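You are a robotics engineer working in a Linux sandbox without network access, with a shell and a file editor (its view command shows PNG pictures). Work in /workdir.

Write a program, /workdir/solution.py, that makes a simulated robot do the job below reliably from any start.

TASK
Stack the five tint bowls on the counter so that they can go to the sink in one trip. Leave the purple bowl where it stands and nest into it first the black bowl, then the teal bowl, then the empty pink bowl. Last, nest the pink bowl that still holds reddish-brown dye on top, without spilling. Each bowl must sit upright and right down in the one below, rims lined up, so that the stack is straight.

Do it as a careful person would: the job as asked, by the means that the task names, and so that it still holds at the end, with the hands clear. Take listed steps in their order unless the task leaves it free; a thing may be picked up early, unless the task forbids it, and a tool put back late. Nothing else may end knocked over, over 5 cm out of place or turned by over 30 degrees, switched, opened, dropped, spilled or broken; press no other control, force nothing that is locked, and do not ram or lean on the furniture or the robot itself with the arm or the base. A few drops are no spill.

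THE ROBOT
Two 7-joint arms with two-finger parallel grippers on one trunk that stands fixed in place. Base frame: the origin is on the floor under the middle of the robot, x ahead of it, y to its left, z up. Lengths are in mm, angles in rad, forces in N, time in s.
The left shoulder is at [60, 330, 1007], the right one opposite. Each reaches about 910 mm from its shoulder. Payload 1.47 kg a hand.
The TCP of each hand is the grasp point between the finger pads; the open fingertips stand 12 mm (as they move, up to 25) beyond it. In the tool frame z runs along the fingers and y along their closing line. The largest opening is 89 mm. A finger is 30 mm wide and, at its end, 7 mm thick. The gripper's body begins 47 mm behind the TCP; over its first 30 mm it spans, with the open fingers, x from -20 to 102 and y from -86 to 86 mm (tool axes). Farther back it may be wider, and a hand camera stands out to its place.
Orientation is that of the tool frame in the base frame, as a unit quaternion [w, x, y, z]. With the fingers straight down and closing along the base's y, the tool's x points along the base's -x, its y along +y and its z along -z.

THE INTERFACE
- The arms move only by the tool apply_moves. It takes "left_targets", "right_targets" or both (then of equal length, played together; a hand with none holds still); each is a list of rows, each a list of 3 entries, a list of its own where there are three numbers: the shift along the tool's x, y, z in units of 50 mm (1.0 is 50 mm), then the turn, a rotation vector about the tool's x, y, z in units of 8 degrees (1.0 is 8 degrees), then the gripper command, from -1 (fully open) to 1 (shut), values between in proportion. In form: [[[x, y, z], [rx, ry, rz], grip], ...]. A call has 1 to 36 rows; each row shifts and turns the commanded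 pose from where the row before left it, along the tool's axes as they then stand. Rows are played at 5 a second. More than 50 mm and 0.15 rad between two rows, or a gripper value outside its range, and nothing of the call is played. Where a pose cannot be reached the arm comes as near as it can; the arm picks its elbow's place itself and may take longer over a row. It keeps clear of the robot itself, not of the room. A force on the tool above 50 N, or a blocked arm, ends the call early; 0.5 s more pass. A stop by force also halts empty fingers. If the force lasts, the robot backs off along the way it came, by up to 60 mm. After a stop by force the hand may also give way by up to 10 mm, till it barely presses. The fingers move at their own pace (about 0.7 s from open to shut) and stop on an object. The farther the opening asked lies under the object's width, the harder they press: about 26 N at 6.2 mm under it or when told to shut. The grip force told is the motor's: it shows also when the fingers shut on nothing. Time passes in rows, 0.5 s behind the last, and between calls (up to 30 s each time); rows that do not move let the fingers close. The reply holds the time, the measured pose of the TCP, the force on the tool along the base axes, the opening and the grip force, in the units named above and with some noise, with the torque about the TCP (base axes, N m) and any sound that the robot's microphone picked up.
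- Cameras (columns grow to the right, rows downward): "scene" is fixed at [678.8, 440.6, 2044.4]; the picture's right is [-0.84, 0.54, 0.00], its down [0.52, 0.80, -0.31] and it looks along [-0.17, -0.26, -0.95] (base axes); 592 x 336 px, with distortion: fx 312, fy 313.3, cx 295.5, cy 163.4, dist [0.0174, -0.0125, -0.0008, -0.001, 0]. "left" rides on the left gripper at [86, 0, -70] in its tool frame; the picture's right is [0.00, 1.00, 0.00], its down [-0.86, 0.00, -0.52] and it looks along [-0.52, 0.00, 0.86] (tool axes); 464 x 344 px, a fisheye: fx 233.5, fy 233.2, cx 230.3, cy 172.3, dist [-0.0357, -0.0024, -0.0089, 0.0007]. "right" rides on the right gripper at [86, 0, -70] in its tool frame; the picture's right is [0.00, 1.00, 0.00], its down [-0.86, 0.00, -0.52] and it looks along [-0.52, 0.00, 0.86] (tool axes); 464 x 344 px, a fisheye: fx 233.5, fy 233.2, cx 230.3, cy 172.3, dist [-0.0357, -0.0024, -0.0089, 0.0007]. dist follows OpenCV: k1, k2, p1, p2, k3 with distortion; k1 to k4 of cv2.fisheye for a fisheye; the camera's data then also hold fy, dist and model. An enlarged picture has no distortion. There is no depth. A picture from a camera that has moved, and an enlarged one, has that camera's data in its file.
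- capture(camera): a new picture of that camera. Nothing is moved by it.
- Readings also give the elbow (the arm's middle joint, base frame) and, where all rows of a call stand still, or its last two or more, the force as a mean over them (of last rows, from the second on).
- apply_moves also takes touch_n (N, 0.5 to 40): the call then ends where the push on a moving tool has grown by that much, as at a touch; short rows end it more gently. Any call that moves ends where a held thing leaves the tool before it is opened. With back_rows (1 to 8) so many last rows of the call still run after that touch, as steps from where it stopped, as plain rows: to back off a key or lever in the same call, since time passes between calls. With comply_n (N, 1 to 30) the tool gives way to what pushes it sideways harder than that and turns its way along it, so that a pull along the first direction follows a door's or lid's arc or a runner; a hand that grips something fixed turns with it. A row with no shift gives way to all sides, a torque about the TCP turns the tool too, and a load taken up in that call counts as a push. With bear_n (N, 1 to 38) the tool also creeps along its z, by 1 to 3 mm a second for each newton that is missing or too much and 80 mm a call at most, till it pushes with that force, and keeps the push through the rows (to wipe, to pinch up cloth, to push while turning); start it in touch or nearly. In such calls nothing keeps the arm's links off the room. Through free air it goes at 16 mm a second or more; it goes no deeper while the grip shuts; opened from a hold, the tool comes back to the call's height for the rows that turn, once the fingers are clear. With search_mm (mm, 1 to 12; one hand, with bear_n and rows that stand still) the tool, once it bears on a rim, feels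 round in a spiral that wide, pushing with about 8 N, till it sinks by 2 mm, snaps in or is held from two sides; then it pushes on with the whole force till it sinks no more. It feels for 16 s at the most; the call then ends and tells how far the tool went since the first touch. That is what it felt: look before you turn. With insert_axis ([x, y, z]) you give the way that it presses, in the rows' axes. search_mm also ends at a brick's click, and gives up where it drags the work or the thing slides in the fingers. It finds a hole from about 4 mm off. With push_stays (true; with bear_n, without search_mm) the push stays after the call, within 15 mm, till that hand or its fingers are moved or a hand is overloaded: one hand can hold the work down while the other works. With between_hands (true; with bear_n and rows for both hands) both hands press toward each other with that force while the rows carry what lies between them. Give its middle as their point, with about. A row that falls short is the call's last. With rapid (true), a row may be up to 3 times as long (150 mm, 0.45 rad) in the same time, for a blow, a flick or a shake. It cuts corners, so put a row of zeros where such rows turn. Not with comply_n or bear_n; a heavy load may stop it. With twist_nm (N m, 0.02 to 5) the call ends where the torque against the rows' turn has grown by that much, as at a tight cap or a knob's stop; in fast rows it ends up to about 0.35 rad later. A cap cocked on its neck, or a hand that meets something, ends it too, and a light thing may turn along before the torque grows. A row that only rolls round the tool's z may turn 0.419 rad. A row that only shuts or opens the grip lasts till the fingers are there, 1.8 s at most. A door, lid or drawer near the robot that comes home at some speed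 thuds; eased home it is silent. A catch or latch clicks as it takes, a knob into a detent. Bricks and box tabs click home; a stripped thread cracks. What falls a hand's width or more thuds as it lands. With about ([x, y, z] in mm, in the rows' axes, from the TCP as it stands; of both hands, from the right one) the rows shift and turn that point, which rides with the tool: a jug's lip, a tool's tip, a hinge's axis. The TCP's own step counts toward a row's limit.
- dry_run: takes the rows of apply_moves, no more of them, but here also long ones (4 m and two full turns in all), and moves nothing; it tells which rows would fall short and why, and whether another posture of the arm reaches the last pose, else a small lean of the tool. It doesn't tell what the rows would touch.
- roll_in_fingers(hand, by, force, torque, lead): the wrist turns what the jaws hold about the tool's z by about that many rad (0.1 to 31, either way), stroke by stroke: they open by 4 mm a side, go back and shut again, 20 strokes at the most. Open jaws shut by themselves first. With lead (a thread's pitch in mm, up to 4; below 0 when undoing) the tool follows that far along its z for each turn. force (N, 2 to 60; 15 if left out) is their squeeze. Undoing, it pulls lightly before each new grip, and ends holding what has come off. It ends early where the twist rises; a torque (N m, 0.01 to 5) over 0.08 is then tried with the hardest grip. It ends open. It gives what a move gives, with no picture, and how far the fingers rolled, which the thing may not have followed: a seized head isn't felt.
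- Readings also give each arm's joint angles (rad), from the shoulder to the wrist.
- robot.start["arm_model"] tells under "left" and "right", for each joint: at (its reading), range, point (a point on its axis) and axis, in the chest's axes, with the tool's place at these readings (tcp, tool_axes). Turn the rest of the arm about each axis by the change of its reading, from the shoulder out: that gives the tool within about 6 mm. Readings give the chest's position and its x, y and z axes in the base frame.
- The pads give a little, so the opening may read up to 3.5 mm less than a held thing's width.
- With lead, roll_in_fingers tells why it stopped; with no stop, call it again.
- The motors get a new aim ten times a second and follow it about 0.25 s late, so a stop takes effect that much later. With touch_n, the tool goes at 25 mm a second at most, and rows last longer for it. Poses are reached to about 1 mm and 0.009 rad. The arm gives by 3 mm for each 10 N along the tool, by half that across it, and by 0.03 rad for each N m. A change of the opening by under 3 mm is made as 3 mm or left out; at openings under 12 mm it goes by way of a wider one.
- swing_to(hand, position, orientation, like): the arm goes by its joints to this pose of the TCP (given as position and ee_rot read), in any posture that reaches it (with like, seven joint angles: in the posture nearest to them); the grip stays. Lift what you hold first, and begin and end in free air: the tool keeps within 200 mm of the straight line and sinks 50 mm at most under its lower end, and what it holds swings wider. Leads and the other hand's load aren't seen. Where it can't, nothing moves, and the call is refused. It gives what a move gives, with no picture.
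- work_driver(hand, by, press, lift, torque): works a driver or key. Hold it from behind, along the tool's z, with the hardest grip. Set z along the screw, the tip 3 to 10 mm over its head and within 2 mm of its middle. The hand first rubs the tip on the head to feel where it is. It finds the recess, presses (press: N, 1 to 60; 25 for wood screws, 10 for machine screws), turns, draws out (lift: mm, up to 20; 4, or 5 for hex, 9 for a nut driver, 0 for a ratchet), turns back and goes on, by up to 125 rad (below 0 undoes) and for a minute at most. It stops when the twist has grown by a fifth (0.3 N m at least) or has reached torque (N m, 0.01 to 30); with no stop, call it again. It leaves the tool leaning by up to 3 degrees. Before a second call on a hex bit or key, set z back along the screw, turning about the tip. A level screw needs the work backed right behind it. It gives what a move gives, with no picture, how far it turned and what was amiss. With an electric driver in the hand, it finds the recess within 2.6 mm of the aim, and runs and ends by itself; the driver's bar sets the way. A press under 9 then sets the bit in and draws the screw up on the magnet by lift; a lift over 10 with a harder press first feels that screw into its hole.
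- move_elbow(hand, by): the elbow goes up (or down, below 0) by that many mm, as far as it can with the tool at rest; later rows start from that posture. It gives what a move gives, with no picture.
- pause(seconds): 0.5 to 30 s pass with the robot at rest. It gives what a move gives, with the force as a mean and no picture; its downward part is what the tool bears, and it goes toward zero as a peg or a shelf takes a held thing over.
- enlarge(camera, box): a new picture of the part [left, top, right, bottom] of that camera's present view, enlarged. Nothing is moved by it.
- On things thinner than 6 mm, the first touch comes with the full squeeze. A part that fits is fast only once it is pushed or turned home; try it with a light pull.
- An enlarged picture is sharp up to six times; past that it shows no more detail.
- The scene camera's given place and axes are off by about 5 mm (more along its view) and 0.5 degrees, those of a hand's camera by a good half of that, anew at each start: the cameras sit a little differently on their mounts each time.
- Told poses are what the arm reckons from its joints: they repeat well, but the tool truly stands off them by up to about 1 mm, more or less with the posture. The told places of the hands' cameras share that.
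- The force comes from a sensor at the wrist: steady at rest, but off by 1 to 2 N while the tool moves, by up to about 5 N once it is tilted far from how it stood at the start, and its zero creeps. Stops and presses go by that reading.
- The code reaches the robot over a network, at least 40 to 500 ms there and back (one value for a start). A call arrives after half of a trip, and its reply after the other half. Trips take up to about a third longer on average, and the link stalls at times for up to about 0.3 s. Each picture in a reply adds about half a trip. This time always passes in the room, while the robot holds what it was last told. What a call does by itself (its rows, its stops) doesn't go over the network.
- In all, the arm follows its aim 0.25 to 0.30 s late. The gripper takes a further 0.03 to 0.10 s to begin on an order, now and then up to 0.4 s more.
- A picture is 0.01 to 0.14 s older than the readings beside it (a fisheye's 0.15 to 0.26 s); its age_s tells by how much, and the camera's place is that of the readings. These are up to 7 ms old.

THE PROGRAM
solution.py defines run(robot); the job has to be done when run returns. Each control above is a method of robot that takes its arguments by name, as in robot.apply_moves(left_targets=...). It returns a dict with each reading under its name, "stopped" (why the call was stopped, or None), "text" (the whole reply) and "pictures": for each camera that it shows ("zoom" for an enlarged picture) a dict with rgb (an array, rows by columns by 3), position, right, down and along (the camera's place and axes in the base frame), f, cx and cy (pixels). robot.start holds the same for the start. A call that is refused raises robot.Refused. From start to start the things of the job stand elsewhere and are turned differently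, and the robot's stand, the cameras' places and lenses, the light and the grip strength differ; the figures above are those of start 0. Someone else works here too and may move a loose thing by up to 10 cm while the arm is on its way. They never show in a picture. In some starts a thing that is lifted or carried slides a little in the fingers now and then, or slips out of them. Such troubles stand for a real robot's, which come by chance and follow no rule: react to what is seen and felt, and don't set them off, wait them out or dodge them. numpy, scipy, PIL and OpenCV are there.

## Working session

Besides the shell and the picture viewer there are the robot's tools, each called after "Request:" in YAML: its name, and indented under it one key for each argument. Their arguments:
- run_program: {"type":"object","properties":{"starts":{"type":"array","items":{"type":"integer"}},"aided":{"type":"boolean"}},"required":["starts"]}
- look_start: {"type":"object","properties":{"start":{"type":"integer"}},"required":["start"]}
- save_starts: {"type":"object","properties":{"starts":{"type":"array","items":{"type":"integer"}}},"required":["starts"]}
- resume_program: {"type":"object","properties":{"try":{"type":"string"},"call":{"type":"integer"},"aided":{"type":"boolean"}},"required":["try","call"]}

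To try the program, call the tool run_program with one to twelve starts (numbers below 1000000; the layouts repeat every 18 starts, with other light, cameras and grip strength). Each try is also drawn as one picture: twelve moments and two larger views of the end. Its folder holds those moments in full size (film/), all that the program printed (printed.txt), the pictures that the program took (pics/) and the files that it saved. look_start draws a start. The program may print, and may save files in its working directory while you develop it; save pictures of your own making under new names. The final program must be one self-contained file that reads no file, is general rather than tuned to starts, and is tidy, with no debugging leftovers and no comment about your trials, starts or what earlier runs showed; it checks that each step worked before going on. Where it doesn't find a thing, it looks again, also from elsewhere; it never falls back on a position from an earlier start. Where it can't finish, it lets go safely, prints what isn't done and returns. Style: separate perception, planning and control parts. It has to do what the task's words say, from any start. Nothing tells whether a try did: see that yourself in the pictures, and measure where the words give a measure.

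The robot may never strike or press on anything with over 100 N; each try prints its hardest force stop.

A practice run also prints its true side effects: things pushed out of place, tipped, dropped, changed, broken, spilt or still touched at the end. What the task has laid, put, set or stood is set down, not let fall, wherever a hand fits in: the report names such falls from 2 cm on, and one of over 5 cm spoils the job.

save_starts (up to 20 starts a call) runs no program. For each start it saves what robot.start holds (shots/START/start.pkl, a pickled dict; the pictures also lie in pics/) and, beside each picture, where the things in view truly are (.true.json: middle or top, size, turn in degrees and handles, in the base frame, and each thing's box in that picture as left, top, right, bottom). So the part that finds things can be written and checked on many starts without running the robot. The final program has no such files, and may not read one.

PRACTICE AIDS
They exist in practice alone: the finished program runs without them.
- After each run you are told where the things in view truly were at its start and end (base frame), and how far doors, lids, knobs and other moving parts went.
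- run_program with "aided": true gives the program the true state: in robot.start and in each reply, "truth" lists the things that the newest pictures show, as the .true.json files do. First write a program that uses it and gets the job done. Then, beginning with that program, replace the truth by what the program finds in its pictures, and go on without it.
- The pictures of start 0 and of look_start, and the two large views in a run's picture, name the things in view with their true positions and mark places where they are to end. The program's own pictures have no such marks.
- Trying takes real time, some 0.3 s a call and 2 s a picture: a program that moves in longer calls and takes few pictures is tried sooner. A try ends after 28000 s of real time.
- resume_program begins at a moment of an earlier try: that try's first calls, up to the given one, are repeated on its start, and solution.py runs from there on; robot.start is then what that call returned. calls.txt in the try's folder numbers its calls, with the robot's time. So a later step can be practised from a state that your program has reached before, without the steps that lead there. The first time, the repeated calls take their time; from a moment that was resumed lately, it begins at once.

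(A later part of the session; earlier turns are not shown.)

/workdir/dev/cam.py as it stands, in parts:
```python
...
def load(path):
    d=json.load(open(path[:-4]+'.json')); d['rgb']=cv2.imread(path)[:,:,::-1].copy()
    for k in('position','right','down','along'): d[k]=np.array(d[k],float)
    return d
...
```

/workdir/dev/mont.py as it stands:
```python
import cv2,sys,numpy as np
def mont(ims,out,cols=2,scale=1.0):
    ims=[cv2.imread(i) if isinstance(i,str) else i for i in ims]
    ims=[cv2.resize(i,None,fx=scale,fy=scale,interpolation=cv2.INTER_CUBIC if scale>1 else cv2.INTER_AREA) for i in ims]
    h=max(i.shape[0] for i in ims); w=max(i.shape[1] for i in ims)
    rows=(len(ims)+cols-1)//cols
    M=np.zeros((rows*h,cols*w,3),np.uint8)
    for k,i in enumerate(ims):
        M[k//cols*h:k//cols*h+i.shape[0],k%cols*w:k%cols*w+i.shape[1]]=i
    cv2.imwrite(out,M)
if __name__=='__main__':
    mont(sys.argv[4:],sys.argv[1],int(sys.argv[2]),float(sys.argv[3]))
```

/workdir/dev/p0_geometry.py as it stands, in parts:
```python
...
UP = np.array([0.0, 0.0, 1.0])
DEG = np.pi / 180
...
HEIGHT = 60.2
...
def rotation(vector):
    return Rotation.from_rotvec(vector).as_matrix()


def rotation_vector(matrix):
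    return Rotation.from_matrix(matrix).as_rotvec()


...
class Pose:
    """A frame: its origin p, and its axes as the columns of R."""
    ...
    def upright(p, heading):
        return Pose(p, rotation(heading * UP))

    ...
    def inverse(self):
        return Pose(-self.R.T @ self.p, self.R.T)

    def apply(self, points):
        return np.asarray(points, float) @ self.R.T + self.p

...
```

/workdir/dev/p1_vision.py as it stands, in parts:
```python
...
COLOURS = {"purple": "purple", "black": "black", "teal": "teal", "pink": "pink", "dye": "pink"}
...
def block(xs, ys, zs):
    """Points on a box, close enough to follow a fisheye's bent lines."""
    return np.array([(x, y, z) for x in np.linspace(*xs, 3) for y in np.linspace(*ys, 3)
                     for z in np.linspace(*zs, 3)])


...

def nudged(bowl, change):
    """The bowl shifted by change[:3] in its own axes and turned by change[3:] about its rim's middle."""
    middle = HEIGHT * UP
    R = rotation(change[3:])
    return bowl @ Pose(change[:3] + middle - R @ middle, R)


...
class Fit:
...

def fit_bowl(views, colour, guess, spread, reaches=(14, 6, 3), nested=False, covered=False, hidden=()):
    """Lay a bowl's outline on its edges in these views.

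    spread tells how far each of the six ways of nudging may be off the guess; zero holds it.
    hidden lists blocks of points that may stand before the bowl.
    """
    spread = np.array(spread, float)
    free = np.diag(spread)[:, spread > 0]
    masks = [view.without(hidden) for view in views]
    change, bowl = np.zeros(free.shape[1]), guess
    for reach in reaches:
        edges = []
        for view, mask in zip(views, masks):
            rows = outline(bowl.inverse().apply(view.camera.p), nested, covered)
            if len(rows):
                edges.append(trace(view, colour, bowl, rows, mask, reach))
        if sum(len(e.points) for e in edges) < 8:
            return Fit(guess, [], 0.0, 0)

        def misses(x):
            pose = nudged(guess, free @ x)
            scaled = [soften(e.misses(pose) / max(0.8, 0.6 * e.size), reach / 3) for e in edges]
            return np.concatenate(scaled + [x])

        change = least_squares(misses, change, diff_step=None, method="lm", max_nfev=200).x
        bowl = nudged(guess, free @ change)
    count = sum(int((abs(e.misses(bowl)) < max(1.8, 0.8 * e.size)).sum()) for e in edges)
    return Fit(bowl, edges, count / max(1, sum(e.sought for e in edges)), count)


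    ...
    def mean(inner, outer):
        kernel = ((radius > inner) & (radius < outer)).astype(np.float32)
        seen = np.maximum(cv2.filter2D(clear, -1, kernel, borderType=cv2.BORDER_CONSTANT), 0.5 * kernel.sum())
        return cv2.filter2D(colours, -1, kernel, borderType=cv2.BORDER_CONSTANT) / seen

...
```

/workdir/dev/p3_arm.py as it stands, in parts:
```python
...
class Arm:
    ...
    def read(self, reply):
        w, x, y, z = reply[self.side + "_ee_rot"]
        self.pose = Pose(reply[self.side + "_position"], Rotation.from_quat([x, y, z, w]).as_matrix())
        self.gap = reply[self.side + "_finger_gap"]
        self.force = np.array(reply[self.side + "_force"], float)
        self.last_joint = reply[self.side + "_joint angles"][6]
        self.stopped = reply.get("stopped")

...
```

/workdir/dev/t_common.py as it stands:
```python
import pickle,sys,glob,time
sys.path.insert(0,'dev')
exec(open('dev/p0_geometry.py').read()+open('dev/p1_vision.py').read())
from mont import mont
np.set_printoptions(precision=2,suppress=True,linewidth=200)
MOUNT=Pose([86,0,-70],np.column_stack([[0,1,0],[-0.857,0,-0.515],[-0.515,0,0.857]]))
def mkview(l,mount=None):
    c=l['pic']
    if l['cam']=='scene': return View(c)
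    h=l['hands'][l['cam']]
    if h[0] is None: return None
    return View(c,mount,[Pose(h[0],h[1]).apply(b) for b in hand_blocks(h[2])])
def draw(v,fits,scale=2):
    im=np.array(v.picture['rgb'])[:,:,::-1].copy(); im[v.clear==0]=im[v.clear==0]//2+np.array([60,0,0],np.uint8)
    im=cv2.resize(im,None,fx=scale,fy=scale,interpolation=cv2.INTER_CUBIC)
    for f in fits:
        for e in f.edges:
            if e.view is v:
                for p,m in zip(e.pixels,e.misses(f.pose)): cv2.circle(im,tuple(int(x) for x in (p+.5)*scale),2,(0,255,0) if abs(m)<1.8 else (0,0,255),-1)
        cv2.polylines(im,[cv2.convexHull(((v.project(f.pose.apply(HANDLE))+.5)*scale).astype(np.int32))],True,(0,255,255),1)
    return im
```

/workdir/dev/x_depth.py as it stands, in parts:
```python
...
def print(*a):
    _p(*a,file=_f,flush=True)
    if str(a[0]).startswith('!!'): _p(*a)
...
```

View /workdir/pics/a.png

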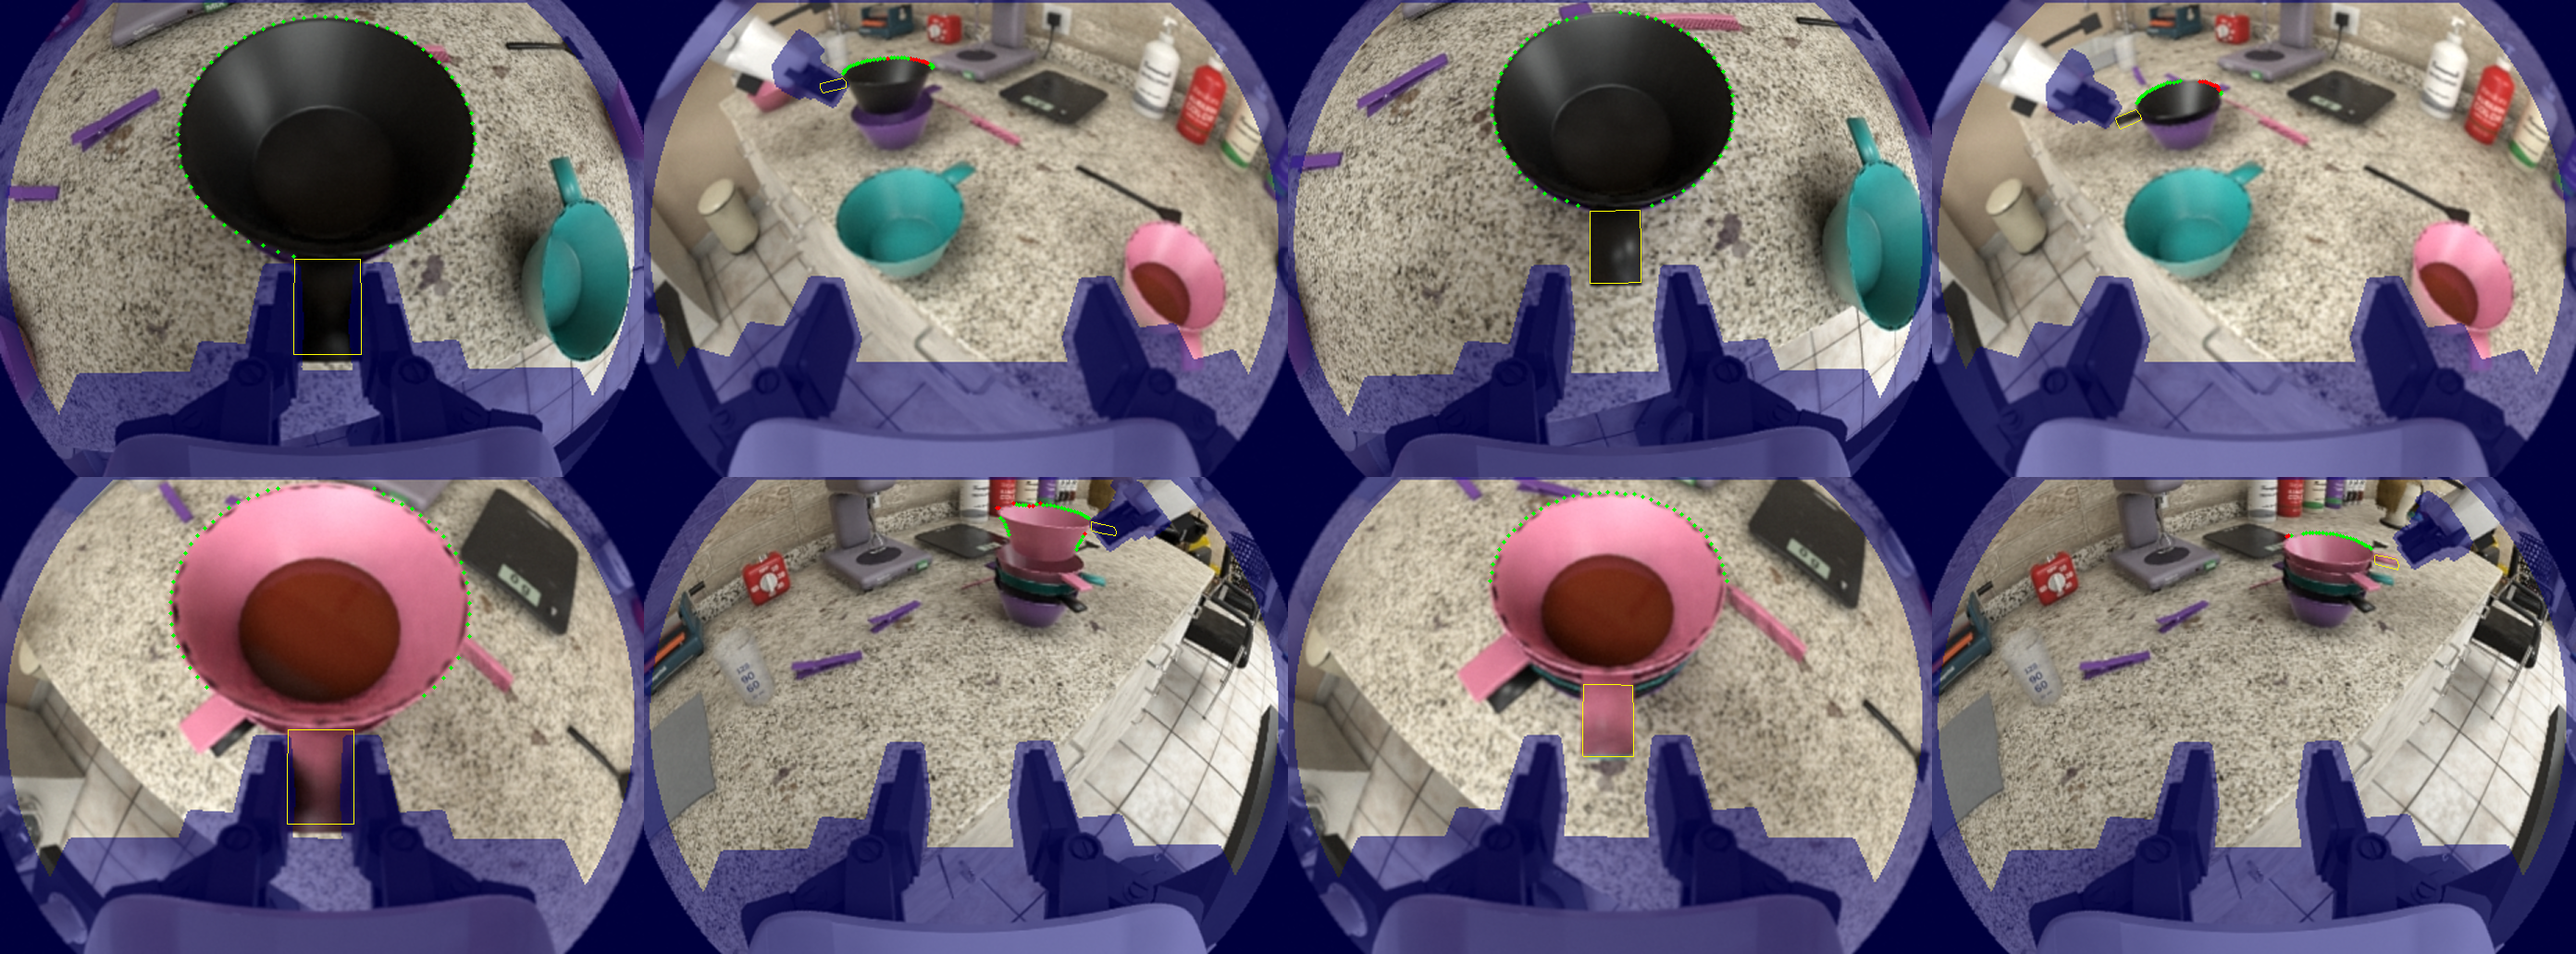

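```bash
cd /workdir && python3 - <<'E'
s=open('dev/p1_vision.py').read()
s=s.replace('''def nudged(bowl, change):
    """The bowl shifted by change[:3] in its own axes and turned by change[3:] about its rim's middle."""
    middle = HEIGHT * UP
    R = rotation(change[3:])
    return bowl @ Pose(change[:3] + middle - R @ middle, R)''','''def nudged(frame, change, pivot):
    """The frame shifted by change[:3] and turned by change[3:] about the pivot, all in its own axes."""
    R = rotation(change[3:])
    return frame @ Pose(change[:3] + pivot - R @ pivot, R)''')
s=s.replace("covered=False, hidden=()):","covered=False, hidden=(), pivot=HEIGHT * UP):").replace("nudged(guess, free @ x)","nudged(guess, free @ x, pivot)").replace("nudged(guess, free @ change)","nudged(guess, free @ change, pivot)")
open('dev/p1_vision.py','w').write(s)
E
cat > dev/t_held4.py <<'E'
exec(open('dev/t_common.py').read())
M=pickle.load(open('dev/mounts.pkl','rb'))
def mountpose(x): return Pose(x[:3],rotation(np.array(x[3:6])*DEG))
PAD=np.array([82,0,53.]); R={}
for j,f in enumerate(sorted(glob.glob('runs/006_start*/log.pkl'))):
    L=pickle.load(open(f,'rb')); ref=None; out=[]
    for i,l in enumerate(L):
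        if l['cam']=='scene' or l['held'] is None: continue
        n=l['held']; side=l['cam']
        if side!={'black':'left','pink':'left'}.get(n,'right'): continue
        tool=Pose(*l['hands'][side][:2]); gap=l['hands'][side][2]
        v=mkview(l,mountpose(M[2*j+(side=='right')]))
        if l['tag']=='shut':
            if out and f[9:16] in('start12','start13','start10'): print(f[9:16],' | '.join(out))
            out=[n[:2]]; ref=None
            if gap>20:
                b=Pose.upright(l['bowls'][n][0],tool.heading+np.pi)
                F=fit_bowl([v],COLOURS[n],b,(5,5,3,0,0,0),(8,3,3),nested=True,hidden=[b.apply(block((45,100),(-70,70),(50,60)))]); ref=cur=tool.inverse()@F.pose
            continue
        if ref is None or l['tag'] in('trouble','left'): continue
        b=tool@ref
        for sp in ((3,1,4,1*DEG,10*DEG,0),(.3,.3,2,.3*DEG,10*DEG,0)):
            F=fit_bowl([v],COLOURS[n],b,sp,(20,8,3,3),nested=True,pivot=PAD,hidden=[b.apply(block((45,100),(-70,70),(50,60)))])
            d=b.inverse()@F.pose; dp=d.apply(PAD)-PAD; rv=rotation_vector(d.R)/DEG; t=l['info'].get(n,[9])[0]
            if sp[0]>1: out.append(f"{l['tag'][:2]} {-rv[1]:.1f} d{dp[0]:.1f},{dp[2]:.1f}")
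            else: out[-1]+=f" [{-rv[1]:.1f} {dp[2]:.1f}]/{t}"
            if f[9:16] not in('start12','start13'): R.setdefault((sp[0],l['tag']),[]).append([-rv[1],dp[0],dp[2]])
    if out and f[9:16] in('start12','start13','start10'): print(f[9:16],' | '.join(out))
for k,v in sorted(R.items()): print(k,np.mean(v,0),np.std(v,0),np.abs(v).max(0))
E
python3 dev/t_held4.py
```

```text
start10 bl | li 1.0 d0.4,1.6 [0.7 1.1]/0 | be 2.8 d-3.3,2.2 [1.3 1.1]/0 | ab -1.3 d-0.3,-1.5 [-1.2 -1.2]/0 | ne 0.1 d-1.0,0.7 [-0.5 0.6]/0 | to -0.2 d-0.8,-0.2 [-0.6 -0.5]/0
start10 te | li -0.6 d0.6,-1.1 [-0.0 -0.1]/0 | be -0.5 d0.4,-0.6 [-0.1 0.0]/0 | ab 0.4 d0.3,1.0 [0.6 1.2]/0 | ne 0.4 d-0.1,0.8 [0.2 0.5]/0 | to 0.3 d0.0,0.8 [0.3 0.6]/0
start10 pi
start10 pi | li -0.2 d0.1,-0.2 [-0.1 -0.1]/0 | be 0.7 d0.7,1.8 [1.0 2.1]/1 | ab -0.5 d0.8,-0.9 [0.2 0.3]/1 | ne -0.3 d0.9,-0.7 [0.5 0.6]/1 | to -0.3 d0.7,-0.4 [0.3 0.6]/0
start10 dy | li 0.2 d-0.4,0.1 [-0.2 -0.4]/0 | be 1.2 d-0.4,2.9 [0.5 1.7]/0 | ab 0.3 d-1.2,1.0 [-0.6 -0.4]/1 | ne 0.5 d-0.9,1.1 [-0.3 -0.1]/1 | to 0.5 d-0.9,1.6 [-0.3 0.3]/0
start12 bl
start12 bl | li -0.3 d-0.3,0.6 [-0.6 0.1]/0 | be -1.5 d-0.0,-0.9 [-1.1 -0.4]/0 | ab 1.7 d1.3,-1.2 [2.9 0.6]/3 | ne 3.4 d-0.0,1.3 [3.3 1.1]/3 | to 3.3 d-0.2,1.8 [3.0 1.3]/2
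start12 te
start12 te | li 0.8 d-0.3,1.3 [0.4 0.6]/1 | be 0.6 d-0.1,0.8 [0.4 0.5]/0 | ab 1.6 d-0.2,-0.6 [1.5 -0.7]/2 | ne 1.6 d-0.1,-0.8 [1.6 -0.8]/2 | to 1.5 d0.3,-1.0 [1.9 -0.4]/2
start12 pi | li 0.0 d0.0,-0.1 [0.1 -0.0]/1 | be -0.7 d-0.7,0.3 [-1.3 -0.7]/0 | ab -0.6 d-0.3,-0.6 [-0.8 -0.9]/0 | ne -0.2 d-0.5,-0.1 [-0.6 -0.7]/0 | to -0.3 d-0.4,-0.2 [-0.6 -0.7]/1
start12 dy
start12 dy | li 0.2 d-0.4,0.5 [-0.2 -0.0]/0 | be 9.7 d2.1,-2.4 [11.3 -0.1]/9 | ab 10.6 d1.9,-0.5 [11.9 1.9]/9 | ab 9.9 d2.3,-1.6 [11.7 1.6]/9
start13 bl
start13 bl | li 2.9 d-0.3,0.3 [2.6 -0.1]/3 | be 2.6 d0.2,-0.1 [2.7 0.1]/3 | ab 5.5 d0.5,-0.4 [5.8 0.1]/6 | ne 3.5 d0.4,0.4 [3.8 0.8]/3 | to 0.6 d-0.2,0.5 [0.4 0.1]/1
start13 te
start13 te | li 0.2 d0.1,0.2 [0.3 0.3]/0 | be -0.4 d0.0,0.1 [-0.4 0.1]/0 | ab -0.6 d0.1,-1.4 [-0.3 -0.8]/0 | ne 0.2 d-0.0,-0.1 [0.1 -0.1]/0 | to 0.1 d-0.2,-0.0 [-0.0 -0.2]/0
start13 pi
start13 pi | li 0.1 d-0.1,0.0 [0.0 -0.1]/0 | be 1.0 d-0.0,2.3 [0.6 1.6]/1 | ab 2.9 d0.4,-1.3 [3.3 -0.6]/4 | ne 3.1 d0.0,0.1 [3.1 0.1]/4 | to 1.8 d-0.2,-0.1 [1.7 -0.2]/2
start13 dy | li -0.0 d-0.1,-0.1 [-0.2 -0.3]/0 | be -0.4 d-0.4,-0.3 [-0.7 -0.8]/0 | ab 2.8 d-0.2,-0.0 [2.7 -0.3]/3 | ne 2.6 d-0.0,-0.7 [2.6 -0.7]/3 | to 2.5 d-0.2,-0.5 [2.3 -0.8]/3
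(0.3, 'above') [-0.16 -0.01 -0.18] [0.58 0.08 0.84] [1.51 0.18 2.06]
(0.3, 'beside') [ 0.2  -0.01  0.6 ] [0.53 0.06 0.97] [1.3  0.16 2.58]
(0.3, 'lifted') [ 0.06 -0.02  0.03] [0.31 0.06 0.52] [0.74 0.14 1.11]
(0.3, 'near') [-0.04 -0.01 -0.04] [0.55 0.07 0.81] [1.54 0.17 2.32]
(0.3, 'touch') [-0.05 -0.    0.03] [0.55 0.08 0.79] [1.74 0.17 2.35]
(3, 'above') [-0.16 -0.04 -0.18] [0.53 0.55 0.87] [1.32 1.55 2.12]
(3, 'beside') [ 0.57 -0.27  1.23] [0.8  0.65 1.4 ] [2.83 3.33 4.37]
(3, 'lifted') [ 0.23 -0.13  0.32] [0.54 0.44 0.9 ] [1.18 1.49 2.26]
(3, 'near') [ 0.07 -0.12  0.12] [0.58 0.51 0.91] [1.94 1.67 3.18]
(3, 'touch') [-0.01 -0.05  0.1 ] [0.54 0.53 0.86] [1.87 1.59 2.53]
```

```bash
cd /workdir && sed -i 's/b=tool@ref$/b=tool@ref; PAD=ref.inverse().p/; s/(.3,.3,2,.3\*DEG,10\*DEG,0)/(.1,.3,.1,.3*DEG,10*DEG,0)/' dev/t_held4.py && python3 dev/t_held4.py | grep -v start10
```

```text
start12 bl
start12 bl | li -0.3 d-0.3,0.6 [-0.6 0.0]/0 | be -1.4 d0.1,-1.1 [-0.8 -0.0]/0 | ab 1.7 d1.0,-0.7 [2.2 0.0]/3 | ne 3.3 d-0.5,2.1 [2.3 0.0]/3 | to 3.0 d-0.6,2.1 [2.0 0.0]/2
start12 te
start12 te | li 0.8 d-0.4,1.4 [0.1 0.0]/1 | be 0.5 d-0.2,0.9 [0.1 0.0]/0 | ab 1.5 d-0.4,-0.3 [1.6 -0.0]/2 | ne 1.5 d-0.3,-0.5 [1.7 -0.0]/2 | to 1.4 d0.1,-0.7 [1.8 -0.0]/2
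start12 pi | li 0.0 d0.0,-0.1 [0.1 -0.0]/1 | be -0.6 d-0.7,0.3 [-0.8 -0.0]/0 | ab -0.6 d-0.2,-0.7 [-0.3 -0.0]/0 | ne -0.2 d-0.5,-0.1 [-0.2 -0.0]/0 | to -0.3 d-0.4,-0.3 [-0.2 -0.0]/1
start12 dy
start12 dy | li 0.1 d-0.4,0.5 [-0.2 -0.0]/0 | be 9.3 d0.7,-0.7 [9.7 0.0]/9 | ab 10.1 d0.5,1.3 [9.6 0.0]/9 | ab 9.7 d0.7,0.8 [9.6 0.0]/9
start13 bl
start13 bl | li 2.8 d-0.7,0.9 [2.2 -0.0]/3 | be 2.5 d-0.1,0.4 [2.2 0.0]/3 | ab 5.3 d-0.3,0.7 [4.9 0.0]/6 | ne 3.4 d-0.1,1.1 [2.9 0.0]/3 | to 0.6 d-0.3,0.6 [0.3 0.0]/1
start13 te
start13 te | li 0.2 d0.0,0.3 [0.1 0.0]/0 | be -0.4 d0.1,0.0 [-0.4 0.0]/0 | ab -0.6 d0.2,-1.5 [0.1 -0.0]/0 | ne 0.2 d-0.1,-0.0 [0.2 -0.0]/0 | to 0.1 d-0.2,-0.0 [0.1 -0.0]/0
start13 pi
start13 pi | li 0.1 d-0.1,0.0 [0.1 -0.0]/0 | be 0.9 d-0.1,2.4 [-0.1 0.0]/1 | ab 2.8 d-0.0,-0.8 [3.1 -0.0]/4 | ne 3.0 d-0.5,0.7 [2.6 0.0]/4 | to 1.7 d-0.5,0.3 [1.5 -0.0]/2
start13 dy | li -0.0 d-0.1,-0.1 [-0.0 -0.0]/0 | be -0.4 d-0.3,-0.4 [-0.3 -0.0]/0 | ab 2.7 d-0.5,0.5 [2.4 -0.0]/3 | ne 2.5 d-0.4,-0.2 [2.5 -0.0]/3 | to 2.4 d-0.5,-0.1 [2.3 -0.0]/3
(0.1, 'above') [-0.05 -0.   -0.  ] [0.23 0.02 0.01] [0.92 0.03 0.01]
(0.1, 'beside') [-0.08  0.01  0.  ] [0.18 0.01 0.01] [0.53 0.04 0.02]
(0.1, 'lifted') [ 0.03 -0.   -0.  ] [0.11 0.01 0.  ] [0.32 0.03 0.01]
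(0.1, 'near') [-0.01 -0.   -0.  ] [0.2  0.02 0.01] [0.68 0.03 0.02]
(0.1, 'touch') [-0.05  0.    0.  ] [0.2  0.02 0.01] [0.66 0.04 0.02]
(3, 'above') [-0.14 -0.02 -0.19] [0.47 0.54 0.9 ] [1.14 1.49 2.25]
(3, 'beside') [ 0.52 -0.34  1.28] [0.69 0.68 1.44] [2.17 3.48 4.64]
(3, 'lifted') [ 0.2  -0.15  0.31] [0.47 0.47 0.92] [1.02 1.58 2.32]
(3, 'near') [ 0.05 -0.12  0.11] [0.51 0.5  0.93] [1.58 1.53 3.01]
(3, 'touch') [-0.01 -0.04  0.09] [0.49 0.52 0.9 ] [1.64 1.42 2.58]
```

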